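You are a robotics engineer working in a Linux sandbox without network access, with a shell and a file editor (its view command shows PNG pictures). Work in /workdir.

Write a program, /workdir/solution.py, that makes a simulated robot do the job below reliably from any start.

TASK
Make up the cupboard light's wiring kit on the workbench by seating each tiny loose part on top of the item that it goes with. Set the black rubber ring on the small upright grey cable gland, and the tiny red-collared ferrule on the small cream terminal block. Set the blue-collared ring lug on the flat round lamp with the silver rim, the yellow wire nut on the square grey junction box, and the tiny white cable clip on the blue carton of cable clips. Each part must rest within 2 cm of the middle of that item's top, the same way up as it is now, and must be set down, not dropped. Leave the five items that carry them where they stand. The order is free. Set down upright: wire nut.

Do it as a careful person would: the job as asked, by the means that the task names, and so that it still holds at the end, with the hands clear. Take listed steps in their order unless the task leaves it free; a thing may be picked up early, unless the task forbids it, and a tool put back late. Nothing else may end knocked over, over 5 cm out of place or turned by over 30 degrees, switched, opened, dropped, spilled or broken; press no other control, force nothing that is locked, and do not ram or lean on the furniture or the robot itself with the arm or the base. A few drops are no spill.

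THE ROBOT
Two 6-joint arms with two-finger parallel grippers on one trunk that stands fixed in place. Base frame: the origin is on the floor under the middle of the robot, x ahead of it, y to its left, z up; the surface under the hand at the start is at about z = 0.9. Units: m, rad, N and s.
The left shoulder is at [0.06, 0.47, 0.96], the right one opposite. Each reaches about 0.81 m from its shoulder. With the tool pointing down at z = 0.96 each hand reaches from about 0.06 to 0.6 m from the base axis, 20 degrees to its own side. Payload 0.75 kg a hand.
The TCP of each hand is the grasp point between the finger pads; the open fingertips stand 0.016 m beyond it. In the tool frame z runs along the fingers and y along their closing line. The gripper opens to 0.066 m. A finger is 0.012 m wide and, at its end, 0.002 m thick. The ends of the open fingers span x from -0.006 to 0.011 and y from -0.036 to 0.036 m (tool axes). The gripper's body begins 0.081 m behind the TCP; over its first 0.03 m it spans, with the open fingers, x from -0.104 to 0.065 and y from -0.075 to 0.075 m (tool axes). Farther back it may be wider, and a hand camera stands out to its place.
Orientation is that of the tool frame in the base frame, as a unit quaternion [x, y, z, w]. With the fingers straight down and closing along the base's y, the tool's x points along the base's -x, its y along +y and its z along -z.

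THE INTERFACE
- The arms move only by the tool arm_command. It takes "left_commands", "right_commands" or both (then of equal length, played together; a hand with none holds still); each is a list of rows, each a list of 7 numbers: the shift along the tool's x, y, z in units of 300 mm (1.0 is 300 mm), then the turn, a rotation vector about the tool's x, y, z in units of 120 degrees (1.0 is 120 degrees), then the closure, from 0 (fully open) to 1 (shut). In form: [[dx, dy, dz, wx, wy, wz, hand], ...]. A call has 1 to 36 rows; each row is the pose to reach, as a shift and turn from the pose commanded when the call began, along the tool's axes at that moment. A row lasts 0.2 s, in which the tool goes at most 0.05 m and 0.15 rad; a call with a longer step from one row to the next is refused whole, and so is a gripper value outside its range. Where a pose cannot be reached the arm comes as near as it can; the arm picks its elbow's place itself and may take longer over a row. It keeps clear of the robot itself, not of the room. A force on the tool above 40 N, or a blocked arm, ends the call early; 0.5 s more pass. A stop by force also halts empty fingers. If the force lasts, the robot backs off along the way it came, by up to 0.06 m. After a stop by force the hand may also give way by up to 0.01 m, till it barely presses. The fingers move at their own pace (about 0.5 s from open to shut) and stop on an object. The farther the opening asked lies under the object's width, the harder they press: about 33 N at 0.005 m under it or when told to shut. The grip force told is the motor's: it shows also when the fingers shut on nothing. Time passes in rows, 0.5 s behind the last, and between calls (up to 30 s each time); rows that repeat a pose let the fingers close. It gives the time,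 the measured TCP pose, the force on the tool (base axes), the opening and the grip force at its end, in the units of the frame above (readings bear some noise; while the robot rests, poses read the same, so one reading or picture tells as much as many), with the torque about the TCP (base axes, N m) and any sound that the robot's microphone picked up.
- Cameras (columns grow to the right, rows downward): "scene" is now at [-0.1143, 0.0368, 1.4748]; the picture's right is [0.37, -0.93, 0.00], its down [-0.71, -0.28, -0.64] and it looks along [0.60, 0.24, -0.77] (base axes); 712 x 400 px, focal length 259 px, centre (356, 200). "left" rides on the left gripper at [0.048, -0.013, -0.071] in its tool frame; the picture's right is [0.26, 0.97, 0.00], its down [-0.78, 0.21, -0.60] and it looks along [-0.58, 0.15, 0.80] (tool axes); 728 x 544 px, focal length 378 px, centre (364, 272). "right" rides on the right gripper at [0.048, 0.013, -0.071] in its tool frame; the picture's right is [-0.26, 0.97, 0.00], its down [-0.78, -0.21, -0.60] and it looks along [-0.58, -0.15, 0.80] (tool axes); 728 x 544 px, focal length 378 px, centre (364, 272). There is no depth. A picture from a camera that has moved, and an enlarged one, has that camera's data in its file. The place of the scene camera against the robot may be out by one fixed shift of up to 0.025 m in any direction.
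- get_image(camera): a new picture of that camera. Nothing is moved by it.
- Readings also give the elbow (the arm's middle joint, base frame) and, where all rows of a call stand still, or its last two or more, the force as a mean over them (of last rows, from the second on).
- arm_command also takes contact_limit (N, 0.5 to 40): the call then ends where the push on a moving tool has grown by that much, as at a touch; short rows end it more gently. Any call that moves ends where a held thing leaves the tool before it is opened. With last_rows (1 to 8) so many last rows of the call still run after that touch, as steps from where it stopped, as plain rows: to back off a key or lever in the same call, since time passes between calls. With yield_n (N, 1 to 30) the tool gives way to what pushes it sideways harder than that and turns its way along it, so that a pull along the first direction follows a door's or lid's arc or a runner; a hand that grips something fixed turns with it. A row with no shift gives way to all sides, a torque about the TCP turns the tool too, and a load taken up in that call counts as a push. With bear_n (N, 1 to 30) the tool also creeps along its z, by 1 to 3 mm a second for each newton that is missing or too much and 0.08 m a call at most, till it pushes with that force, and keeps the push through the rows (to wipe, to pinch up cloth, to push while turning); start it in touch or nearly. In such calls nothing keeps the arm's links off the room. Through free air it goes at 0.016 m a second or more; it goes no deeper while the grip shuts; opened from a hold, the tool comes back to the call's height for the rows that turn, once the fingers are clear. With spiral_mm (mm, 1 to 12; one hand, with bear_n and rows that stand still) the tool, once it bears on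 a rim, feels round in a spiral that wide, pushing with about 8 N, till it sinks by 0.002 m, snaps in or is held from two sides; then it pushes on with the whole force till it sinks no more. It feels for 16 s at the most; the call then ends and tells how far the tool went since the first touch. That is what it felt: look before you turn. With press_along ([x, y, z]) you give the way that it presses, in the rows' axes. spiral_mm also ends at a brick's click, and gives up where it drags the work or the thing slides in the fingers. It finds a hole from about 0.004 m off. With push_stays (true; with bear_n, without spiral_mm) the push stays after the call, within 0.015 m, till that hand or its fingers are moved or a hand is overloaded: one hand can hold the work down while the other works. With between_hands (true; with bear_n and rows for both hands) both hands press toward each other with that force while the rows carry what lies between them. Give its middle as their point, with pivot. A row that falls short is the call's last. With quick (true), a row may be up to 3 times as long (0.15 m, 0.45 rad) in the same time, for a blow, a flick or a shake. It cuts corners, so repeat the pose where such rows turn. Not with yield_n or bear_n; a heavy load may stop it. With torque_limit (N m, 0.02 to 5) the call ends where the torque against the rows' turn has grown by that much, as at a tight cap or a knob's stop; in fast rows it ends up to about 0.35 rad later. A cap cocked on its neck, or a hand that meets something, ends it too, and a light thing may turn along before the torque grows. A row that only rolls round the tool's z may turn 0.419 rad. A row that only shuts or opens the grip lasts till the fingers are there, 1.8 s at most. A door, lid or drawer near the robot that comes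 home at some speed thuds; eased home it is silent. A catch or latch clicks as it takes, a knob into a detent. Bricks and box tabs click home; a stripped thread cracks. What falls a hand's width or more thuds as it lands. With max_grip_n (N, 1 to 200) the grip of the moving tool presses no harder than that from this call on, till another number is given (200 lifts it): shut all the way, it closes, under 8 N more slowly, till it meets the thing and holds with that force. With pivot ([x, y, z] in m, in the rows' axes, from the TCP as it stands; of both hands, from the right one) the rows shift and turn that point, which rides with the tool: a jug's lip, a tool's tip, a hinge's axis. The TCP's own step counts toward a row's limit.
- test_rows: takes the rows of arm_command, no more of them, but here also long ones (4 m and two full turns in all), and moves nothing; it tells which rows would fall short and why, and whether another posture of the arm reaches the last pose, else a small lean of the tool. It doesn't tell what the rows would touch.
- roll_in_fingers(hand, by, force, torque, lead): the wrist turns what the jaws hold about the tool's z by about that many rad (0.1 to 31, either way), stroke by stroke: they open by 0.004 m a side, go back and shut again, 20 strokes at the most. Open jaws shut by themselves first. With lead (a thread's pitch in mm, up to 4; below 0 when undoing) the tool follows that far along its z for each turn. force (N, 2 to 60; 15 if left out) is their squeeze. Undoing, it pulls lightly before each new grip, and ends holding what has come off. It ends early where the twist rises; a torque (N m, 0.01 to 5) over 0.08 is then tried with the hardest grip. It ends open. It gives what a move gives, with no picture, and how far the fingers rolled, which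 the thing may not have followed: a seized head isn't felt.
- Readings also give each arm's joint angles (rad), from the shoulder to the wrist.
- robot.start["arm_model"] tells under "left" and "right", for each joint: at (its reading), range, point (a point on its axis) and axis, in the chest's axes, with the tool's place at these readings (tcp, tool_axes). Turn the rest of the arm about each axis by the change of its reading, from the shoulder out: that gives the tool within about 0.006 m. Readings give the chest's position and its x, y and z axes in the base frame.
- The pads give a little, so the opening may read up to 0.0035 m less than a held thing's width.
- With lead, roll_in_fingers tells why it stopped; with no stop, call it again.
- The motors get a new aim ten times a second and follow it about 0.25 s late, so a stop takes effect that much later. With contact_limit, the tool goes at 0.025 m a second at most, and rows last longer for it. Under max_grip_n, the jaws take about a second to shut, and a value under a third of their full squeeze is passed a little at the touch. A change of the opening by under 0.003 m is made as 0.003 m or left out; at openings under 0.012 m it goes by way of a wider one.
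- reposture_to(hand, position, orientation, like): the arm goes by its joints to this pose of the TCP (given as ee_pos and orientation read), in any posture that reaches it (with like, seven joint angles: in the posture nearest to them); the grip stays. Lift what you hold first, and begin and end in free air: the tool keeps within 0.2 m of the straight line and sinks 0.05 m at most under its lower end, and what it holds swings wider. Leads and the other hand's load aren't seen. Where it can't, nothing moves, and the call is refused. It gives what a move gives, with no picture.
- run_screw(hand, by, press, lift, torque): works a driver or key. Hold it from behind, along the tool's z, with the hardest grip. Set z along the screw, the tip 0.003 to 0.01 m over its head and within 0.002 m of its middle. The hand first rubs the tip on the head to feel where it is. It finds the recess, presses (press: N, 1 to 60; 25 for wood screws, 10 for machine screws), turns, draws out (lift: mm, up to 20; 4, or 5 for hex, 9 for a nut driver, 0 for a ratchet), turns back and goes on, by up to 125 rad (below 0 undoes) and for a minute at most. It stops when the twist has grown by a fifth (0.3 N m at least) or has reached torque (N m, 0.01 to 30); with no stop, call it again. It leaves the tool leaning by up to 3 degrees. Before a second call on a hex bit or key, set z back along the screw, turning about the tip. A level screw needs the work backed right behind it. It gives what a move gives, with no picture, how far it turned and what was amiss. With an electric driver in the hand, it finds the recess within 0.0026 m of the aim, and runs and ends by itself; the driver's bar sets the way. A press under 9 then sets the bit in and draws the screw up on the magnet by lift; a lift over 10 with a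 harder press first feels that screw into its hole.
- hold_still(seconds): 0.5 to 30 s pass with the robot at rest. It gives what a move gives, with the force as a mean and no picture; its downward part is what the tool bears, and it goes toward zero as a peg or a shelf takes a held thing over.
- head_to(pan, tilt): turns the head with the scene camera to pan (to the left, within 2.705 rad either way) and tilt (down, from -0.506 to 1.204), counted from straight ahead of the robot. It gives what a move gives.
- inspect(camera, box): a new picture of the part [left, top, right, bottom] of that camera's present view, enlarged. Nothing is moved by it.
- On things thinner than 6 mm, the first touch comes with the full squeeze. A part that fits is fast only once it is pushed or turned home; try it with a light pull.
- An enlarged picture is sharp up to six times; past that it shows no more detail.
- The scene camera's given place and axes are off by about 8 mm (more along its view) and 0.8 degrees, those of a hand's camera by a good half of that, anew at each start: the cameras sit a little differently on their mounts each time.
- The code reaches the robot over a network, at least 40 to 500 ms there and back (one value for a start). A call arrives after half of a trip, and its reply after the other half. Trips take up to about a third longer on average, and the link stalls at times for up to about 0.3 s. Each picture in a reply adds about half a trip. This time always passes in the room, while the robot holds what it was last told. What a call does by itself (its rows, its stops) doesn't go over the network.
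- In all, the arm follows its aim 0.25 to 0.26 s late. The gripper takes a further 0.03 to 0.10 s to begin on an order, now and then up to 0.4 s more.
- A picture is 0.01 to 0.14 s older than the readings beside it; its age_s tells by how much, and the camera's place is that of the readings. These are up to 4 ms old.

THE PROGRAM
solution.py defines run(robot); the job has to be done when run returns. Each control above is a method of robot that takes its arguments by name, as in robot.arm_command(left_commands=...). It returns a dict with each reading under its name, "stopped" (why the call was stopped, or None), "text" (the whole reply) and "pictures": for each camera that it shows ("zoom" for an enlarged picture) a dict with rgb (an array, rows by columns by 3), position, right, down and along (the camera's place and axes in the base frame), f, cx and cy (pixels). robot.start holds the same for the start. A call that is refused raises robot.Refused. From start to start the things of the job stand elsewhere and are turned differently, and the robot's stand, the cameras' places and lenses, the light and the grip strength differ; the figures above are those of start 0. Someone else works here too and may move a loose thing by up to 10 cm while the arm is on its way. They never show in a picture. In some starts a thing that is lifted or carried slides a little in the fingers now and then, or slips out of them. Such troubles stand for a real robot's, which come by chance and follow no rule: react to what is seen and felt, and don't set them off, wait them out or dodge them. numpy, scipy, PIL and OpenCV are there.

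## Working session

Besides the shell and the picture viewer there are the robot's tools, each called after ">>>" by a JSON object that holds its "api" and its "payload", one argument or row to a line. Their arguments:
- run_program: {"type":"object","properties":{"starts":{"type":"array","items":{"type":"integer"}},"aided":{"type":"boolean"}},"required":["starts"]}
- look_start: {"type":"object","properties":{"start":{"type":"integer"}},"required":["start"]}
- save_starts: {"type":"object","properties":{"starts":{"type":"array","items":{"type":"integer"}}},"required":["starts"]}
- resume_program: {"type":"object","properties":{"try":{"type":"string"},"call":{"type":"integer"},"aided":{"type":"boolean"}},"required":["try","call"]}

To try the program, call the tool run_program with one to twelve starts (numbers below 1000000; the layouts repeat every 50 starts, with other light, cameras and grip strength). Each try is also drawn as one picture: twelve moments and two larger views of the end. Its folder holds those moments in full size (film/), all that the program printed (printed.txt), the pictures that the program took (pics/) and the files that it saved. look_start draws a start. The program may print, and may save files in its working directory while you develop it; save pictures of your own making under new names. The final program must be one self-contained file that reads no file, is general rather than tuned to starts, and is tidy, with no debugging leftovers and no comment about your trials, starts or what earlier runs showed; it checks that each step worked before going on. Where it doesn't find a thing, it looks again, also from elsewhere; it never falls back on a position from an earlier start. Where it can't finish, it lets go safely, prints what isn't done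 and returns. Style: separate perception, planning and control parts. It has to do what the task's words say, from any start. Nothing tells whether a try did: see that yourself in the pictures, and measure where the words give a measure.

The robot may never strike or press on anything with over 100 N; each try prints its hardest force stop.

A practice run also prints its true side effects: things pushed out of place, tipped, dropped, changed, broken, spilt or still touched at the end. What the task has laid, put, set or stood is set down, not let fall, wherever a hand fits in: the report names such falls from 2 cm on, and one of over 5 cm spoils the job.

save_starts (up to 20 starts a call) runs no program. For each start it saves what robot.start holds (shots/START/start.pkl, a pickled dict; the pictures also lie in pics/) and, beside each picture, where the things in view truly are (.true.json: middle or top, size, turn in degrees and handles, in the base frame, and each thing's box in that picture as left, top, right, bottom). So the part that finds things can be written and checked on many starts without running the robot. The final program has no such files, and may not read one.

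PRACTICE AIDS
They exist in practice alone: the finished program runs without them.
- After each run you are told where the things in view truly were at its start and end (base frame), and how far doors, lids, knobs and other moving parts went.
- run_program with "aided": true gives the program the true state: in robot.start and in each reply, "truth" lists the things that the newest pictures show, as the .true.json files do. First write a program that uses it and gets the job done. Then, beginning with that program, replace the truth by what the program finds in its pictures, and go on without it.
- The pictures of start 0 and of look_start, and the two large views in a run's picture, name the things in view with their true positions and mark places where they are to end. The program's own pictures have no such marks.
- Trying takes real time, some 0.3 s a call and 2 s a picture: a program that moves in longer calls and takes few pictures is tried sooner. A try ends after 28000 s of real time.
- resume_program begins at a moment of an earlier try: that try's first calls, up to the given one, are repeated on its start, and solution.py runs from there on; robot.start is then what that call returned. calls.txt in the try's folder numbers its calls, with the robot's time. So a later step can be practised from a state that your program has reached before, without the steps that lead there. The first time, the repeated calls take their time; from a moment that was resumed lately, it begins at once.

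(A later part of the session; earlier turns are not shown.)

>>> {"api": "run_program", "payload": {
  "starts": [105,60,1063],
  "aided": true
}}

```text
start 105: the program ran to its end; ended at 2699 s after 1046 calls; force stops 0; side effects: none; picture: runs/014_start105/film.png
truly, at the start (base frame, m): wire nut middle [0.309, -0.233, 0.911], turned -161.0 degrees; surface junction box middle [0.453, -0.221, 0.92], turned 115.0 degrees; ring lug middle [0.372, -0.202, 0.903], turned -50.0 degrees; cupboard downlight middle [0.446, -0.08, 0.906], turned -124.0 degrees; wire ferrule middle [0.271, 0.048, 0.903], turned 180.0 degrees; three way terminal strip middle [0.364, 0.071, 0.907], turned 35.0 degrees; grommet middle [0.295, 0.146, 0.903], turned 167.0 degrees; cable gland middle [0.433, 0.099, 0.915], turned -174.0 degrees; six millimetre cable clip middle [0.31, 0.3, 0.904], turned 63.0 degrees; cable clip box middle [0.439, 0.261, 0.927], turned -131.0 degrees; front panel dowel middle [0.584, 0.272, 0.931], slid to 0.0 (shut 0.0, open 0.01); hinge plate screw middle [0.637, -0.132, 0.928], turned to 0.0 degrees (shut 0.0, open 1080.0); middle panel dowel middle [0.664, 0.274, 0.931], slid to 0.0 (shut 0.0, open 0.01); misplaced screw middle [0.669, 0.079, 0.917], turned to 1080.0 degrees (shut 0.0, open 1080.0); cabinet side panel middle [0.7, 0.05, 0.913], turned -88.0 degrees
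truly, at the end (base frame, m): wire nut middle [0.309, -0.233, 0.911], turned -161.0 degrees; surface junction box middle [0.453, -0.221, 0.92], turned 115.0 degrees; ring lug middle [0.372, -0.202, 0.903], turned -50.0 degrees; cupboard downlight middle [0.446, -0.08, 0.906], turned -124.0 degrees; wire ferrule middle [0.364, 0.07, 0.917], turned -152.0 degrees; three way terminal strip middle [0.365, 0.071, 0.907], turned 33.0 degrees; grommet middle [0.295, 0.146, 0.903], turned 167.0 degrees; cable gland middle [0.433, 0.099, 0.915], turned -174.0 degrees; cable clip box middle [0.439, 0.261, 0.927], turned -131.0 degrees; moisture meter power button middle [0.347, 0.695, 0.929], slid to -0.0 (shut 0.0, open 0.002); moisture meter middle [0.377, 0.701, 0.913], turned -78.0 degrees; press-in hinge middle [0.364, -0.753, 0.912], turned -10.0 degrees; distance meter power button middle [0.344, 0.793, 0.931], slid to -0.0 (shut 0.0, open 0.002); measure button middle [0.373, 0.79, 0.931], slid to -0.0 (shut 0.0, open 0.002); distance meter middle [0.37, 0.79, 0.914], turned -96.0 degrees; glue block middle [0.59, -0.62, 0.915], turned -76.0 degrees
truly, parts that move: front panel dowel slides from 0 (shut) to 10 (open) mm: 0 at the start, 0 to 0 on the way, 0 at the end; hinge plate screw turns from 0 (shut) to 1080 (open) degrees: 0 at the start, 0 to 0 on the way, 0 at the end; middle panel dowel slides from 0 (shut) to 10 (open) mm: 0 at the start, 0 to 0 on the way, 0 at the end; misplaced screw turns from 0 (shut) to 1080 (open) degrees: 1080 at the start, 1080 to 1080 on the way, 1080 at the end; moisture meter power button slides from 0 (shut) to 2 (open) mm: -0 at the start, -0 to -0 on the way, -0 at the end; distance meter power button slides from 0 (shut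) to 2 (open) mm: -0 at the start, -0 to -0 on the way, -0 at the end; measure button slides from 0 (shut) to 2 (open) mm: -0 at the start, -0 to -0 on the way, -0 at the end; hinge plate screw thread slides from 0 (shut) to 9 (open) mm: 0 at the start, 0 to 0 on the way, 0 at the end
Trouble: no surface is felt.
Trouble: no surface is felt.
Trouble: no surface is felt.
Trouble: no surface is felt.
Trouble: no surface is felt.
Trouble: no surface is felt.
Trouble: no surface is felt.
Trouble: no surface is felt.
Trouble: no surface is felt.
Trouble: no surface is felt.
Trouble: no surface is felt.
Trouble: no surface is felt.
Trouble: no surface is felt.
Trouble: no surface is felt.
Trouble: no surface is felt.
Trouble: no surface is felt.
Trouble: no surface is felt.
Trouble: no surface is felt.
Trouble: no surface is felt.
Trouble: no surface is felt.
Trouble: no surface is felt.
Trouble: no surface is felt.
Trouble: no surface is felt.
Trouble: no surface is felt.
Trouble: no surface is felt.
Trouble: no surface is felt.
Trouble: no surface is felt.
Trouble: no surface is felt.
Trouble: no surface is felt.
Trouble: no surface is felt.
Trouble: no surface is felt.
Trouble: no surface is felt.
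Trouble: no surface is felt.
Trouble: no surface is felt.
Trouble: no surface is felt.
Trouble: no surface is felt.
Trouble: no surface is felt.
Trouble: no surface is felt.
Trouble: no surface is felt.
Trouble: no surface is felt.
Trouble: no surface is felt.
Trouble: no surface is felt.
Trouble: no surface is felt.
Trouble: no surface is felt.
Trouble: no surface is felt.
Trouble: no surface is felt.
Trouble: no surface is felt.
Trouble: no surface is felt.
Trouble: no surface is felt.
Trouble: no surface is felt.
Trouble: no surface is felt.
Trouble: no surface is felt.
Trouble: no surface is felt.
Trouble: no surface is felt.
Trouble: no surface is felt.
Trouble: no surface is felt.
Trouble: no surface is felt.
Trouble: no surface is felt.
Trouble: no surface is felt.

start 60: the program ran to its end; ended at 1529 s after 792 calls; force stops 0; side effects: way terminal strip1 was pushed out of place; picture: runs/014_start60/film.png
truly, at the start (base frame, m): wire nut middle [0.4, -0.352, 0.911], turned 157.0 degrees; surface junction box middle [0.425, -0.28, 0.92], turned 170.0 degrees; ring lug middle [0.428, -0.188, 0.903], turned 131.0 degrees; cupboard downlight middle [0.445, -0.111, 0.906], turned 177.0 degrees; wire ferrule middle [0.37, -0.098, 0.903], turned 179.0 degrees; three way terminal strip middle [0.564, 0.081, 0.907], turned 102.0 degrees; grommet middle [0.487, 0.167, 0.903], turned 44.0 degrees; cable gland middle [0.52, 0.033, 0.915], turned -173.0 degrees; six millimetre cable clip middle [0.441, 0.189, 0.904], turned -135.0 degrees; cable clip box middle [0.495, 0.284, 0.927], turned -52.0 degrees; hinge plate screw middle [0.687, -0.182, 0.928], turned to 0.0 degrees (shut 0.0, open 1080.0); front panel dowel middle [0.634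, 0.222, 0.931], slid to 0.0 (shut 0.0, open 0.01)
truly, at the end (base frame, m): wire nut middle [0.4, -0.352, 0.911], turned 157.0 degrees; surface junction box middle [0.425, -0.28, 0.92], turned 170.0 degrees; ring lug middle [0.428, -0.188, 0.903], turned 131.0 degrees; cupboard downlight middle [0.445, -0.111, 0.906], turned 177.0 degrees; wire ferrule middle [0.579, 0.091, 0.917], turned 14.0 degrees; three way terminal strip middle [0.58, 0.089, 0.907], turned 179.0 degrees; grommet middle [0.487, 0.167, 0.903], turned 44.0 degrees; cable gland middle [0.52, 0.033, 0.915], turned -173.0 degrees; cable clip box middle [0.495, 0.284, 0.927], turned -52.0 degrees; moisture meter middle [0.427, 0.651, 0.913], turned -78.0 degrees; measure button middle [0.423, 0.74, 0.931], slid to -0.0 (shut 0.0, open 0.002); distance meter middle [0.42, 0.74, 0.914], turned -96.0 degrees; press-in hinge middle [0.414, -0.803, 0.912], turned -10.0 degrees; rubber mallet middle [0.395, 0.911, 0.927], turned -87.0 degrees; glue block middle [0.64, -0.67, 0.915], turned -76.0 degrees; press-in hinge middle [0.384, -0.954, 0.912], turned 6.0 degrees
truly, parts that move: hinge plate screw turns from 0 (shut) to 1080 (open) degrees: 0 at the start, 0 to 0 on the way, 0 at the end; front panel dowel slides from 0 (shut) to 10 (open) mm: 0 at the start, 0 to 0 on the way, 0 at the end; middle panel dowel slides from 0 (shut) to 10 (open) mm: 0 at the start, 0 to 0 on the way, 0 at the end; measure button slides from 0 (shut) to 2 (open) mm: -0 at the start, -0 to -0 on the way, -0 at the end; moisture meter power button slides from 0 (shut) to 2 (open) mm: -0 at the start, -0 to -0 on the way, -0 at the end; misplaced screw turns from 0 (shut) to 1080 (open) degrees: 1080 at the start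, 1080 to 1080 on the way, 1080 at the end; cam lock turns from 0 (shut) to 180 (open) degrees: 0 at the start, 0 to 0 on the way, 0 at the end; back runner screw turns from 0 (shut) to 1080 (open) degrees: 0 at the start, 0 to 0 on the way, 0 at the end
Trouble: the ferrule is not where it was.
Trouble: no surface is felt.
Trouble: no surface is felt.
Trouble: no surface is felt.
Trouble: no surface is felt.
Trouble: no surface is felt.
Trouble: no surface is felt.
Trouble: no surface is felt.
Trouble: no surface is felt.
Trouble: no surface is felt.
Trouble: no surface is felt.
Trouble: no surface is felt.
Trouble: no surface is felt.
Trouble: no surface is felt.
Trouble: no surface is felt.
Trouble: no surface is felt.
Trouble: no surface is felt.
Trouble: no surface is felt.
Trouble: no surface is felt.
Trouble: no surface is felt.
Trouble: no surface is felt.
Trouble: no surface is felt.
Trouble: no surface is felt.
Trouble: no surface is felt.
Trouble: no surface is felt.
Trouble: no surface is felt.
Trouble: no surface is felt.
Trouble: no surface is felt.
Trouble: no surface is felt.
Trouble: no surface is felt.
Trouble: no surface is felt.
Trouble: no surface is felt.
Trouble: no surface is felt.
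Trouble: no spot.
Trouble: no spot.
Trouble: no spot.
Trouble: no spot.
Trouble: no spot.
Trouble: no spot.
Trouble: no spot.
Trouble: no spot.
Trouble: no spot.
Trouble: no spot.
Trouble: no spot.
Trouble: no spot.
Trouble: no spot.
Trouble: no spot.
Trouble: no spot.
Trouble: no spot.
Trouble: no spot.
Trouble: no spot.
Trouble: no surface is felt.
Trouble: no spot.
Trouble: no spot.
Trouble: no spot.
Trouble: no spot.
Trouble: no spot.
Trouble: no spot.

start 1063: the program ran to its end; ended at 2035 s after 977 calls; force stops 0; side effects: wire ferrule4 tipped; way terminal strip1 was pushed out of place; picture: runs/014_start1063/film.png
truly, at the start (base frame, m): wire nut middle [0.443, -0.254, 0.911], turned 30.0 degrees; surface junction box middle [0.482, -0.183, 0.92], turned -168.0 degrees; ring lug middle [0.323, -0.055, 0.903], turned -105.0 degrees; cupboard downlight middle [0.462, -0.078, 0.906], turned -74.0 degrees; wire ferrule middle [0.357, 0.046, 0.903], turned -15.0 degrees; three way terminal strip middle [0.481, 0.052, 0.907], turned 40.0 degrees; grommet middle [0.397, 0.156, 0.903], turned -52.0 degrees; cable gland middle [0.431, 0.083, 0.915], turned 65.0 degrees; six millimetre cable clip middle [0.462, 0.142, 0.904], turned -7.0 degrees; cable clip box middle [0.501, 0.243, 0.927], turned 86.0 degrees; hinge plate screw middle [0.687, -0.132, 0.928], turned to 0.0 degrees (shut 0.0, open 1080.0); front panel dowel middle [0.634, 0.272, 0.931], slid to 0.0 (shut 0.0, open 0.01)
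truly, at the end (base frame, m): wire nut middle [0.443, -0.254, 0.911], turned 30.0 degrees; surface junction box middle [0.482, -0.183, 0.92], turned -168.0 degrees; ring lug middle [0.323, -0.055, 0.903], turned -105.0 degrees; cupboard downlight middle [0.462, -0.078, 0.906], turned -74.0 degrees; wire ferrule middle [0.547, -0.014, 0.917], turned 134.0 degrees; three way terminal strip middle [0.549, -0.016, 0.907], turned 38.0 degrees; grommet middle [0.397, 0.156, 0.903], turned -52.0 degrees; cable gland middle [0.431, 0.083, 0.915], turned 65.0 degrees; cable clip box middle [0.501, 0.243, 0.927], turned 86.0 degrees; moisture meter middle [0.427, 0.701, 0.913], turned -78.0 degrees; press-in hinge middle [0.414, -0.753, 0.912], turned -10.0 degrees; distance meter middle [0.42, 0.79, 0.914], turned -96.0 degrees; press-in hinge middle [0.384, -0.904, 0.912], turned 6.0 degrees; rubber mallet middle [0.395, 0.961, 0.927], turned -87.0 degrees; glue block middle [0.64, -0.62, 0.915], turned -76.0 degrees; plinth strip middle [0.65, -0.42, 0.908], turned -88.0 degrees
truly, parts that move: hinge plate screw turns from 0 (shut) to 1080 (open) degrees: 0 at the start, 0 to 0 on the way, 0 at the end; front panel dowel slides from 0 (shut) to 10 (open) mm: 0 at the start, 0 to 0 on the way, 0 at the end; middle panel dowel slides from 0 (shut) to 10 (open) mm: 0 at the start, 0 to 0 on the way, 0 at the end; misplaced screw turns from 0 (shut) to 1080 (open) degrees: 1080 at the start, 1080 to 1080 on the way, 1080 at the end; back runner screw turns from 0 (shut) to 1080 (open) degrees: 0 at the start, 0 to 0 on the way, 0 at the end; back runner screw thread slides from 0 (shut) to 9 (open) mm: 0 at the start, 0 to 0 on the way, 0 at the end; cam lock turns from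 0 (shut) to 180 (open) degrees: 0 at the start, 0 to 0 on the way, 0 at the end; hinge plate screw thread slides from 0 (shut) to 9 (open) mm: 0 at the start, 0 to 0 on the way, 0 at the end
Trouble: the ferrule is not between the fingers.
Trouble: the ferrule is not between the fingers.
Trouble: the ferrule is not between the fingers.
Trouble: the ferrule is not between the fingers.
Trouble: the ferrule is not between the fingers.
Trouble: the ferrule is not between the fingers.
Trouble: the ferrule is not between the fingers.
Trouble: the ferrule is not between the fingers.
Trouble: the ferrule is not between the fingers.
Trouble: the ferrule is not between the fingers.
Trouble: the ferrule is not between the fingers.
Trouble: the ferrule is not between the fingers.
Trouble: the ferrule is not between the fingers.
Trouble: the ferrule is not where it was.
Trouble: the ferrule is not where it was.
Trouble: the ferrule is not where it was.
Trouble: the ferrule is not where it was.
Trouble: the ferrule is not where it was.
Trouble: the ferrule is not where it was.
Trouble: the ferrule is not where it was.
Trouble: the ferrule is not between the fingers.
Trouble: the ferrule is not between the fingers.
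Trouble: the ferrule is not where it was.
Trouble: the ferrule is not where it was.
Trouble: the ferrule is not where it was.
Trouble: the ferrule is not between the fingers.
Trouble: the ferrule is not where it was.
Trouble: the ferrule is not where it was.
Trouble: the ferrule is not where it was.
Trouble: the ferrule is not where it was.
Trouble: the ferrule is not where it was.
Trouble: the ferrule is not where it was.
Trouble: the ferrule is not where it was.
Trouble: no spot.
Trouble: no spot.
Trouble: no spot.
Trouble: no spot.
Trouble: no spot.
Trouble: no spot.
Trouble: no spot.
Trouble: no spot.
Trouble: no spot.
Trouble: no spot.
Trouble: no spot.
Trouble: no spot.
Trouble: no spot.
Trouble: no spot.
```

```bash
cd /workdir && python dev/t16.py '014_*' ferrule block | grep -v PRINT; sed -E 's/ +/ /g' runs/014_start1063/debug.txt | sed -n '12,60p' | cut -c1-110
```

```text
start1063 276 GRIP roll 34 G 5.30 T [-0.1 -0.7 -0.1] AWAY ferrule 0.70 l32 q1.0 l32 q1.4
start1063 286 RELEASE roll 27 VARIANT ease PT [ 0.9 -0.5  0.9] AWAY ferrule 0.70 l32 q1.0 l32 q1.4
('ease', False) 1 rolls 1 carrier shift mean 0.0 max 0.0 turn max 0.0 part shift mean 1.4 max 1.4
('ease', True) 1 rolls 0 carrier shift mean 1.0 max 1.0 turn max 0.0 part shift mean 0.0 max 0.0
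('plain', False) 2 rolls 0 carrier shift mean 0.0 max 0.0 turn max 0.0 part shift mean 0.0 max 0.0
('plain', True) 4 rolls 0 carrier shift mean 3.7 max 6.3 turn max 1.0 part shift mean 3.6 max 5.4
('two', False) 4 rolls 0 carrier shift mean 0.0 max 0.0 turn max 0.0 part shift mean 0.0 max 0.0
('two', True) 4 rolls 0 carrier shift mean 1.5 max 3.2 turn max 1.0 part shift mean 1.5 max 3.2
grips 16 rolls 1 opening [5.3  5.75 6.2  6.3  6.3 ]
[11 17s] PART ferrule 0.46 l18 q1.5 l18 q1.0
[20 44s] mount 53.67
[32 66s] T [-1.1 -0.6 0.3]
[34 70s] G 6.20
[35 71s] truth: ferrule 0.357 0.045 0.918 -15 0
[36 74s] truth: ferrule 0.478 0.059 0.959 -15 1
[38 77s] truth: ferrule 0.481 0.051 0.939 -14 1
[39 78s] truth: ferrule 0.481 0.051 0.927 -14 1
[40 80s] truth: ferrule 0.483 0.052 0.917 -14 0
[42 84s] PT [ 1.6 -0.5 -0.2]
[42 84s] VARIANT two
[43 85s] set ferrule [480.7 46.6 914. ]
[44 86s] truth: block 0.484 0.053 0.907 41 0
[46 88s] AWAY ferrule 1.26 l-25 q1.1 l-25 q1.0
[57 117s] T [ 1.2 -1.8 -0.8]
[59 120s] truth: block 0.485 0.049 0.907 40 0
[59 120s] G 6.20
[60 122s] truth: ferrule 0.484 0.05 0.931 -13 2
[61 126s] truth: ferrule 0.381 -0.07 0.918 -45 2
[62 128s] truth: ferrule 0.38 -0.07 0.905 -45 2
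[63 129s] truth: ferrule 0.383 -0.07 0.907 -45 2
[64 131s] truth: ferrule 0.384 -0.07 0.903 -44 0
[66 134s] PT [1.5 0. 1.3]
[66 134s] VARIANT two
[67 136s] set ferrule [383.6 -73.6 900. ]
[70 139s] PART ferrule 0.76 l25 q0.9 l25 q1.1
[81 169s] T [0.8 1.1 1.5]
[83 173s] G 6.20
[84 175s] truth: ferrule 0.385 -0.069 0.918 -44 1
[85 179s] truth: ferrule 0.476 0.054 0.956 -14 1
[87 181s] truth: ferrule 0.48 0.053 0.935 -14 1
[88 183s] truth: ferrule 0.479 0.052 0.919 -14 1
[89 184s] truth: ferrule 0.481 0.052 0.925 -14 1
[90 186s] truth: ferrule 0.482 0.052 0.917 -14 0
[92 190s] PT [ 1.7 -0.8 -0.1]
[92 190s] VARIANT plain
[92 190s] set ferrule [482. 46.5 914. ]
[93 191s] truth: ferrule 0.481 0.046 0.917 -14 0; block 0.485 0.041 0.907 41 0
[95 193s] AWAY ferrule 1.13 l-25 q1.1 l-25 q0.9
[106 219s] T [ 1.6 -1.9 -0.6]
[108 223s] truth: block 0.488 0.041 0.907 41 0
[108 223s] G 6.20
[109 225s] truth: ferrule 0.484 0.043 0.931 -14 1
[110 233s] truth: ferrule 0.447 0.002 0.945 84 42
[111 241s] truth: ferrule 0.413 -0.038 0.943 -162 37
[112 248s] truth: ferrule 0.381 -0.07 0.918 -90 2
[113 250s] truth: ferrule 0.382 -0.07 0.904 -90 2
[114 252s] truth: ferrule 0.385 -0.072 0.911 -89 1
[115 253s] truth: ferrule 0.384 -0.07 0.908 -90 1
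```

```bash
cd /workdir; ls; wc -l src/*.py; cat src/00_head.py src/05_things.py src/07_robot.py
```

```text
dev
pics
runs
shots
solution.py
src
src_v1
src_v2
start0
   53 src/00_head.py
   91 src/05_things.py
   77 src/07_robot.py
  307 src/10_percep.py
  131 src/20_calib.py
  108 src/25_lookout.py
  219 src/30_plan.py
  167 src/40_control.py
  195 src/50_job.py
 1348 total
"""Seats five tiny wiring parts on the items that they go with.

Perception   finds the things by fitting simple shapes to pictures.
Calibration  works out from all sightings where things, fingertips and cameras truly are.
Planning     chooses the arm, the grip and the ways through the air.
Control      moves the soft arms and feels for surfaces.
The job      picks, places, checks and mends.

Lengths are in metres and angles in radians, in the base frame, unless a name says otherwise.
"""
import copy
from dataclasses import dataclass, field
from itertools import product

import cv2
import numpy as np
from scipy.optimize import least_squares
from scipy.spatial.transform import Rotation

MM = 0.001
BENCH_Z = 0.9
X, Y, Z = np.eye(3)


class Trouble(Exception):
    """A step has not worked."""


class Lost(Trouble):
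    """A thing is not where it should be."""

    def __init__(self, thing, how):
        super().__init__(f'the {thing.name} {how}')
        self.thing = thing


def turn(axis, angle=1.0):
    """The rotation matrix of the rotation vector axis * angle."""
    return cv2.Rodrigues(np.asarray(axis, float) * angle)[0]


def turn_vector(matrix):
    return Rotation.from_matrix(matrix).as_rotvec()


def wrap(angle, period=2 * np.pi):
    return (angle + period / 2) % period - period / 2


def norm(vector):
    return np.linalg.norm(vector, axis=-1)


# ======================================================================================
# The things of the job
# ======================================================================================

@dataclass
class Patch:
    """A convex piece of a thing. Later patches hide earlier ones."""
    points: np.ndarray
    colour: str = None      # None: it may have any colour
    edged: bool = True      # whether its outline is sure to show


@dataclass(eq=False)
class Thing:
    name: str
    patches: list
    height: float
    symmetry: float         # the turn after which it looks the same; 0 if it is round
    width: float = 0.0      # of a part, where the fingers take it

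    def __post_init__(self):
        self.colour = [p.colour for p in self.patches if p.colour not in (None, 'dark')][-1]
        self.face = np.concatenate([p.points for p in self.patches if p.colour == self.colour])
        self.face_z = self.face[:, 2].mean()
        self.vivid = self.width > 0 and self.colour != 'pale'
        self.points = np.vstack([p.points for p in self.patches])
        self.radius = norm(self.points[:, :2]).max()


def upright(radius, *levels, sides=16, at=(0, 0), phase=0.0):
    """Corners of a regular polygon at each level; all in millimetres."""
    angles = phase + np.arange(sides) * 2 * np.pi / sides
    return MM * np.array([[at[0] + radius * np.cos(a), at[1] + radius * np.sin(a), z]
                          for z in levels for a in angles])


def lying(radius, x0, x1, z):
    """Corners of a hexagonal rod along x that lies on a flat; all in millimetres."""
    angles = np.arange(6) * np.pi / 3
    return MM * np.array([[x, radius * np.cos(a), z + radius * np.sin(a)] for x in (x0, x1) for a in angles])


def slab(length, width, *levels, corner=0.0, at=(0, 0)):
    """Corners of a rounded rectangle at each level; all in millimetres."""
    return np.vstack([upright(corner, *levels, sides=12,
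                              at=(at[0] + i * (length / 2 - corner), at[1] + j * (width / 2 - corner)))
                      for i in (-1, 1) for j in (-1, 1)])


RING = Thing('rubber ring', [
    Patch(upright(10.8, 0, 7), 'black'),
    Patch(upright(6, 7), edged=False)], 7 * MM, 0, 21.5 * MM)
FERRULE = Thing('ferrule', [
    Patch(lying(1.8, 4, 19.4, 3), 'metal'),
    Patch(lying(3.4, -4, 4, 3), 'red')], 6 * MM, 2 * np.pi, 6.8 * MM)
LUG = Thing('ring lug', [
    Patch(upright(6, 0.6, at=(13, 0)), 'metal'),
    Patch(upright(2.85, 0.6, at=(13, 0))),
    Patch(lying(3.4, -6.6, 6.6, 3), 'blue')], 6 * MM, 2 * np.pi, 6.8 * MM)
NUT = Thing('wire nut', [
    Patch(np.vstack([upright(6.05, 0), upright(5.7, 6.4), upright(3.35, 22)]), 'yellow')], 22 * MM, 0, 12.5 * MM)
CLIP = Thing('cable clip', [
    Patch(slab(14, 8, 0, 6, corner=2), edged=False),
    Patch(slab(14, 8.1, 2.5, 7.2, corner=2.3), 'pale')], 8 * MM, np.pi, 8 * MM)
GLAND = Thing('cable gland', [
    Patch(upright(14.5, 0, 6), edged=False),
    Patch(upright(13.6, 6, 30, sides=6), edged=False),
    Patch(upright(13.6, 30, sides=6), 'pale'),
    Patch(upright(5.1, 30, sides=6), 'dark')], 30 * MM, np.pi / 3)
BLOCK = Thing('terminal block', [
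    Patch(slab(30, 18, 0, 13, corner=1.5), edged=False),
    Patch(slab(30, 17.8, 13.3, corner=1.5), 'pale'),
    *(Patch(upright(2.25, 14.2, sides=6, at=(x, y))) for x in (-10, 0, 10) for y in (-5, 5))], 14 * MM, np.pi)
LAMP = Thing('lamp', [
    Patch(upright(34, 0, 7), edged=False),
    Patch(np.vstack([upright(34, 7, sides=24), upright(30, 12, sides=24)])),
    Patch(upright(26.8, 13.6, sides=24), 'pale')], 12 * MM, 0)
BOX = Thing('junction box', [
    Patch(slab(92, 24, 6, 26), edged=False),
    Patch(slab(24, 92, 6, 26), edged=False),
    Patch(slab(80, 80, 0, 34, corner=5), edged=False),
    Patch(slab(78.2, 78.2, 31, 37.3, corner=6.3), 'pale')], 40 * MM, np.pi / 2)
CARTON = Thing('carton of clips', [
    Patch(slab(100, 65, 0, 55)),
    Patch(slab(100, 47.6, 55, at=(0, -8.7)), 'pale'),
    Patch(slab(100, 17.4, 55, at=(0, 23.8)), 'blue')], 55 * MM, 2 * np.pi)

CARRIER = {RING: GLAND, FERRULE: BLOCK, LUG: LAMP, NUT: BOX, CLIP: CARTON}
THINGS = [CARTON, BOX, LAMP, NUT, RING, LUG, FERRULE, GLAND, BLOCK, CLIP]


# ======================================================================================
# The robot's geometry
# ======================================================================================

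SIDES = ('left', 'right')
MAX_OPENING = 66 * MM
TIP = np.array([3.5, 0, 16]) * MM       # the middle between the fingertips, in the tool frame


def finger(opening, side, length):
    """Corners of the last stretch of one finger (side is 1 or -1), from the middle between the tips."""
    return np.array([[x, side * (opening / 2 + y), -back]
                     for back in (0, length)
                     for x in (-4.2 * MM - 0.347 * back, 5.8 * MM + 0.2 * back)
                     for y in (0.096 * back, 1.7 * MM + 0.444 * back)])


class Chain:
    """The six moving joints of an arm. Its poses are those of the point between the fingertips."""
    MOVING = [0, 1, 3, 4, 5, 6]

    def __init__(self, start, side):
        model, chest = start['arm_model'][side], np.round(start['chest position'], 3)
        self.zero, self.points, axes, self.range = (np.array(model[key], float)[self.MOVING]
                                                    for key in ('at', 'point', 'axis', 'range'))
        self.points += chest
        self.axes = axes / norm(axes)[:, None]
        self.crosses = np.array([np.cross(np.eye(3), axis) for axis in self.axes])
        self.tool = Rotation.from_matrix(np.array(model['tool_axes']).T).as_matrix()
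        self.tip = chest + model['tcp'] + self.tool @ TIP
        self.shoulder = self.points[0]

    def frames(self, q):
        """Tip, tool axes, joint axes and joint points, for one set of joint angles or for many."""
        angles = (q - self.zero)[..., None, None]
        turns = np.eye(3) + np.sin(angles) * self.crosses + (1 - np.cos(angles)) * (self.crosses @ self.crosses)
        rotation, shift = np.eye(3), np.zeros(3)
        axes, points = np.empty((2,) + q.shape + (3,))
        for j, (axis, point) in enumerate(zip(self.axes, self.points)):
            axes[..., j, :], points[..., j, :] = rotation @ axis, rotation @ point + shift
            rotation = rotation @ turns[..., j, :, :]
            shift = points[..., j, :] - rotation @ point
        return rotation @ self.tip + shift, rotation @ self.tool, axes, points

    def pose(self, q):
        return self.frames(q)[:2]

    def loads(self, q):
        """The lever of the hand's weight about each joint."""
        tip, tool, axes, points = self.frames(q)
        return (np.cross((tip - 0.12 * tool[..., 2])[..., None, :] - points, -Z) * axes).sum(-1)

    def jacobian(self, q):
        tip, _, axes, points = self.frames(q)
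        return np.vstack([np.cross(axes, tip - points).T, axes.T])

    def solve(self, tip, tool, q, pose=None):
        """Joint angles near q that give this pose (by the given pose function), or None."""
        for _ in range(25):
            at, axes = (pose or self.pose)(q)
            error = np.append(tip - at, cv2.Rodrigues(tool @ axes.T)[0])
            if abs(error).max() < 1e-5:
                return q
            slopes = self.jacobian(q)
            step = np.linalg.solve(slopes.T @ slopes + 1e-6 * np.eye(6), slopes.T @ error)
            q = q + step * min(1.0, 0.4 / abs(step).max())
        return None

    def read(self, reply, side):
        """The joint angles of a reply, refined by its finer reading of the tool's place."""
        q = np.array(reply[side + '_joint angles'])[self.MOVING]
        told = Rotation.from_quat(reply[side + '_orientation']).as_matrix()
        tool = Rotation.from_matrix([told, self.pose(q)[1]]).mean().as_matrix()
        refined = self.solve(reply[side + '_ee_pos'] + tool @ TIP, tool, q)
        return q if refined is None else refined
```

```bash
cd /workdir; cat src/40_control.py src/50_job.py
```

```text
# ======================================================================================
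# Control
# ======================================================================================

ROW_TIME = 0.2
QUICK, CAREFUL, CREEP = 0.12, 0.05, 0.02        # speeds of the fingertips
GRIP_FORCE = 7.0


class Arm:
    """Moves one arm by its joints, making up for their sag and friction."""

    def __init__(self, robot, side, world, planner):
        self.robot, self.side, self.world, self.planner = robot, side, world, planner
        self.chain = world.chains[side]
        self.closure, self.held, self.load = 0.0, None, None
        self.read(robot.start)
        self.anchor()

    def read(self, reply):
        self.q = self.chain.read(reply, self.side)
        self.opening = reply[self.side + '_opening']

    def anchor(self):
        """Commands the arm to where it is, so that the command from which rows count is known."""
        self.ways = np.zeros(6)
        self.command = self.q + self.lead(self.q, self.ways)
        tip, tool = self.chain.pose(self.command)
        try:
            self.read(self.robot.reposture_to(hand=self.side, position=(tip - tool @ TIP).tolist(),
                                              orientation=Rotation.from_matrix(tool).as_quat().tolist(),
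                                              like=np.insert(self.command, 2, 0).tolist()))
        except self.robot.Refused:
            self.command = self.q

    @property
    def pose(self):
        return self.world.frame(self.side, self.q)

    @property
    def level(self):
        return lowest(*self.pose, self.opening)

    def lead(self, q, ways):
        """How far the command must lie from q to hold the joints there (way 0) or to drag them there (1, -1)."""
        reach = self.chain.loads(q)[1]
        sag = np.array([0, -1 - 46 * reach, -6, 0, 0, 0])
        friction = np.array([3.8, 5.6 + 31 * reach, 9.5, 2, 5.3, 5.3])
        return (sag + friction * ways) / 1000

    def send(self, commands, **options):
        """Plays joint commands as rows. Returns False if the robot stopped early."""
        rows = [self.command]
        for command in commands:
            (a, a_axes), (b, b_axes) = self.chain.pose(rows[-1]), self.chain.pose(command)
            count = 1 + int(max(norm(b - a) / 0.042, norm(turn_vector(b_axes @ a_axes.T)) / 0.135))
            rows += list(np.linspace(rows[-1], command, count + 1)[1:])
        for first in range(1, len(rows), 36):
            tips, tools = self.chain.pose(np.array(rows[first - 1:first + 36]))
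            points = tips - tools @ TIP
            shifts = (points[1:] - points[0]) @ tools[0] / 0.3
            turns = turn_vector(tools[0].T @ tools[1:]) / np.radians(120)
            table = np.column_stack([shifts, turns, np.full(len(shifts), self.closure)])
            reply = self.robot.arm_command(**{self.side + '_commands': table.tolist()}, **options)
            self.read(reply)
            if reply['stopped']:
                self.anchor()
                return False
            self.command = rows[first - 1 + len(table)]
        return True

    def follow(self, path, speed):
        """Goes through these joint angles, slowing down at the end and where the elbow is nearly straight."""
        path = np.array([self.q, *path])
        steps = np.diff(path, axis=0)
        lengths = np.maximum(norm(np.diff(self.chain.pose(path)[0], axis=0)), abs(steps).max(1) * 0.22)
        speeds = np.where(path[1:, 2] < 1.0, min(speed, CAREFUL), speed)
        times = np.append(0, np.cumsum(lengths / speeds + 1e-6))
        moments = np.linspace(0, times[-1], 2 + int(times[-1] / ROW_TIME))
        moments = np.concatenate([moments[:-1], times[-1] - moments[1] * np.array([0.4, 0.1, 0])])
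        rows = np.column_stack([np.interp(moments, times, joint) for joint in path.T])

        commands = []
        for i, row in enumerate(rows):
            if i < len(rows) - 3:
                ahead = rows[max(i + 2, 3)] - row
                self.ways = np.where(abs(ahead) > 0.0012, np.sign(ahead), self.ways)
            commands.append(row + self.lead(row, self.ways))
        return self.send(commands)

    def relax(self):
        """Slowly takes the strain off the joints, so that they neither press nor creep."""
        self.ways = np.zeros(6)
        self.send(np.linspace(self.command, self.q + self.lead(self.q, self.ways), 6)[1:])

    def travel(self, q):
        """Goes to a far posture, over whatever stands in the way."""
        for speed in (QUICK, CAREFUL, CAREFUL, CREEP):
            done = self.follow(self.planner.route(self.side, self.q, q, self.body, self.held), speed)
            self.check_hold()
            if done:
                return
        raise Trouble('the arm is blocked')

    @property
    def body(self):
        """Points on the hand and on what it holds."""
        return np.vstack([hand_points(self.opening), self.load]) if self.held else hand_points(self.opening)

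    def move(self, tip, tool, speed=CAREFUL):
        """Goes straight to a near pose."""
        done = self.follow(self.planner.line(self.side, self.q, tip, tool), speed)
        self.check_hold()
        return done

    def rise(self, level):
        tip, tool = self.pose
        if tip[2] < level - 10 * MM:
            self.follow([self.planner.raised(self.side, np.append(tip[:2], z), tool, self.q)
                         for z in np.arange(tip[2], level, 10 * MM)], CAREFUL)

    def touch_down(self, tip, tool):
        """Settles just over a point, then sinks along the vertical till something bears the hand."""
        for _ in range(5):
            if (abs(self.pose[0] - tip - 7 * MM * Z) < [1.2 * MM, 1.2 * MM, 3 * MM]).all():
                break
            self.move(tip + 7 * MM * Z, tool)
        aim = tip[2] - 2 * MM
        for _ in range(10):
            before = self.pose[0][2]
            done = self.move(np.append(tip[:2], aim), tool, CREEP)
            after = self.pose[0][2]
            if done and before - after < MM and before - aim > 5 * MM:
                self.relax()
                if self.pose[0][2] < after + 1.2 * MM:
                    return
            aim = self.pose[0][2] - 6 * MM
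            if aim < tip[2] - 14 * MM:
                break
        raise Trouble('no surface is felt')

    def ease_off(self):
        """Rises from a touch till the hand just bears itself."""
        start = self.level
        step = np.linalg.solve(self.chain.jacobian(self.q), np.append(1.5 * MM * Z, np.zeros(3)))
        for _ in range(12):
            self.send([self.command + step])
            if self.level > start + 0.6 * MM:
                break

    def open(self, opening):
        self.closure, self.held = float(np.clip(1 - opening / MAX_OPENING, 0, 1)), None
        self.send([self.command] * 2)

    def grip(self, part, pose):
        self.closure = 1.0
        self.send([self.command] * 6, max_grip_n=GRIP_FORCE)
        tip, tool = self.pose
        self.held, self.load = part, (pose.place(part.points) - tip) @ tool - [0, (pose.foot - tip) @ tool[:, 1], 0]
        self.check_hold()

    def check_hold(self):
        if self.held and not 0.45 * self.held.width < self.opening < self.held.width + 3 * MM:
            part, self.held = self.held, None
            raise Lost(part, 'is not in the fingers')


# ======================================================================================
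# The job
# ======================================================================================

ORDER = (FERRULE, RING, LUG, NUT, CLIP)
TRIES = 6                   # for each part


@dataclass
class Grasp:
    """How the hand stood when it took a part, and where the part was."""
    stance: Stance
    pose: Pose


class Job:
    def __init__(self, robot):
        self.robot = robot
        self.world = World({side: Chain(robot.start, side) for side in SIDES})
        self.lookout = Lookout(robot, self.world)
        self.planner = Planner(self.world)
        self.arms = {side: Arm(robot, side, self.world, self.planner) for side in SIDES}
        self.grasp = None

    # ---- getting ready and looking round

    def park(self, arm):
        q = self.planner.posture(arm.side, 0.33, 0.62, 1.12)
        if abs(q - arm.q).max() > 0.1:
            if abs(arm.pose[0][1]) < 0.45:
                arm.travel(self.planner.posture(arm.side, 0.34, 0.35, 1.1))
            arm.travel(q)

    def calibrate(self, arm):
        """Finds where a hand's camera sits, from its fingers, and how the arm errs, from the things on the bench."""
        shots, openings = [], []
        for (*place, opening) in CALIBRATION_POSES:
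            arm.open(opening)
            arm.travel(self.planner.posture(arm.side, *place))
            shots.append(self.lookout.hand_shot(arm))
            openings.append(arm.opening)
            if len(shots) >= 3 and self.lookout.find_mount(shots[-3:], openings[-3:]):
                break
        else:
            raise Trouble(f'the {arm.side} camera does not show its fingers clearly')
        for shot in shots:
            self.lookout.confirm(shot, 55 * MM, calibrated=False)

    def ready(self, side):
        """One arm, calibrated, with the other one out of its way."""
        for other in self.arms.values():
            if other.side != side:
                self.park(other)
        if side not in self.world.mounts:
            self.calibrate(self.arms[side])
        return self.arms[side]

    def survey(self):
        """Looks over the bench with the scene camera. Returns the things that it shows where they were."""
        for arm in self.arms.values():
            self.park(arm)
        areas = self.lookout.scene_shots()
        seen = set().union(*(self.lookout.confirm(shot) for shot, _ in areas))
        done = [thing for part in ORDER if self.world.seated(part) for thing in (part, CARRIER[part])]
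        self.lookout.discover([thing for thing in THINGS if thing not in seen and thing not in done], areas, 0.2)
        return seen

    def sweep(self):
        """Looks for the missing things with the hands' cameras, from many places."""
        for side, (x, y) in product(SIDES, SWEEP_PLACES):
            missing = [thing for thing in THINGS if thing not in self.world.now]
            if missing:
                arm = self.ready(side)
                arm.open(MAX_OPENING)
                arm.travel(self.planner.posture(side, x, y, 1.05))
                self.lookout.discover(missing, [(self.lookout.hand_shot(arm), np.append(arm.pose[0][:2], BENCH_Z))], 0.15)

    # ---- handling

    def hover(self, arm, stance, tip):
        arm.travel(self.planner.above(stance, tip, arm.body))

    def take(self, arm, part, stance):
        """Closes in on a part look by look, feels for the surface beside it, grips it and lifts it."""
        arm.open(stance.opening)
        for height, reach in ((60 * MM, 25 * MM), (HOVER + part.height / 2, 12 * MM)):
            self.hover(arm, stance, stance.tip(self.world.pose(part).foot, height))
            self.lookout.expect(arm, part, 'where it was', reach)
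        for _ in range(5):
            pose = self.world.pose(part)
            if part.symmetry:
                stance.yaw += wrap(pose.yaw - stance.yaw, np.pi)
            arm.touch_down(stance.tip(pose.foot), stance.tool)
            if abs(arm.level - pose.foot[2]) < 4 * MM:
                self.world.touches[arm.side].append((arm.q, arm.opening, pose.foot[2]))
                self.world.refit()
            self.lookout.expect(arm, part, 'between the fingers')
            miss = (stance.tip(self.world.pose(part).foot) - arm.pose[0]) @ turn(Z, stance.yaw)
            if (abs(miss) < [2 * MM, 1.5 * MM, 2 * MM]).all():
                break
            arm.move(arm.pose[0] + 6 * MM * Z, stance.tool)
        else:
            raise Trouble(f'the fingers do not get round the {part.name}')
        self.grasp = Grasp(stance, self.world.pose(part))
        arm.grip(part, self.grasp.pose)
        self.world.forget(part)
        arm.move(arm.pose[0] + 15 * MM * Z, stance.tool)

    def put(self, arm, stance, goal):
        """Sets the held part down by touch, lets go and looks whether it is there."""
        part = arm.held
        self.hover(arm, stance, stance.tip(goal, HOVER))
        arm.touch_down(stance.tip(goal), stance.tool)
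        arm.ease_off()
        self.world.set(part, Pose(goal + (arm.pose[0] - stance.tip(goal)) * [1, 1, 0],
                                  self.grasp.pose.yaw + stance.yaw - self.grasp.stance.yaw))
        arm.open(stance.opening)
        arm.move(arm.pose[0] + (part.height + 15 * MM) * Z, stance.tool)
        self.lookout.expect(arm, part, 'where it was set down')

    def is_free(self, arm, stance, spot):
        self.hover(arm, stance, stance.viewpoint(spot, 50 * MM))
        return self.lookout.is_bare(arm, spot)

    def seat(self, part):
        """Brings a part to its carrier, or to a spot from which it can go there."""
        self.sweep()
        move, carrier = self.planner.next_move(part), CARRIER[part]
        direct = self.world.support(move.goal) is carrier
        arm = self.ready(move.take.side)
        self.take(arm, part, move.take)
        if direct:
            self.hover(arm, move.put, move.put.viewpoint(self.world.top(carrier), 40 * MM))
            self.lookout.expect(arm, carrier, 'where it was', 20 * MM)
        elif not self.is_free(arm, move.put, move.goal):
            raise Trouble(f'the spot for the {part.name} is not free')
        self.put(arm, move.put, self.world.top(carrier) if direct else move.goal)

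    # ---- checking and mending

    def review(self, latest):
        """Makes sure that the parts which were seated before the latest one still are, from close by if need be."""
        seen = self.survey()
        for part in ORDER:
            if self.world.seated(part) and part not in seen and part is not latest:
                foot = self.world.pose(part).foot
                stance = self.planner.transfer(part, foot, ANY_YAW, foot, ANY_YAW).take
                if stance:
                    arm = self.ready(stance.side)
                    arm.open(stance.opening)
                    self.hover(arm, stance, stance.tip(foot, part.height + 15 * MM))
                    self.lookout.expect(arm, part, 'where it was set down')

    def clear_hands(self):
        """Lifts the hands, sets down what they hold on a free spot or else where it came from, and parks them."""
        for arm in self.arms.values():
            arm.rise(BENCH_Z + 80 * MM)
            if arm.held:
                asides = self.planner.asides(arm.side, arm.q, arm.held, self.grasp.stance.lean)
                free = (aside for aside in asides if self.is_free(arm, *aside))
                self.put(arm, *next(free, (self.grasp.stance, self.grasp.pose.foot)))
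        for arm in self.arms.values():
            self.park(arm)

    def attempt(self, step, *arguments, times=1):
        """Runs a step till it works, so many times at most, and tells whether it has."""
        for _ in range(times):
            try:
                step(*arguments)
                return True
            except (Trouble, self.robot.Refused) as trouble:
                print(f'Trouble: {trouble}.')
                if isinstance(trouble, Lost):
                    self.world.forget(trouble.thing)
        return False

    def work(self):
        self.attempt(self.survey, times=3)
        tries = dict.fromkeys(ORDER, 0)
        while pending := [part for part in ORDER if not self.world.seated(part) and tries[part] < TRIES]:
            part = min(pending, key=lambda other: tries[other] // 2)
            tries[part] += 1
            worked = self.attempt(self.seat, part)
            if worked and all(map(self.world.seated, pending)):
                worked = self.attempt(self.review, part)
            if not worked and not (self.attempt(self.clear_hands, times=3) and self.attempt(self.survey, times=3)):
                break
        self.attempt(self.clear_hands, times=3)
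        for part in ORDER:
            if not self.world.seated(part):
                print(f'Not done: the {part.name} is not on the {CARRIER[part].name}.')


def run(robot):
    Job(robot).work()
```

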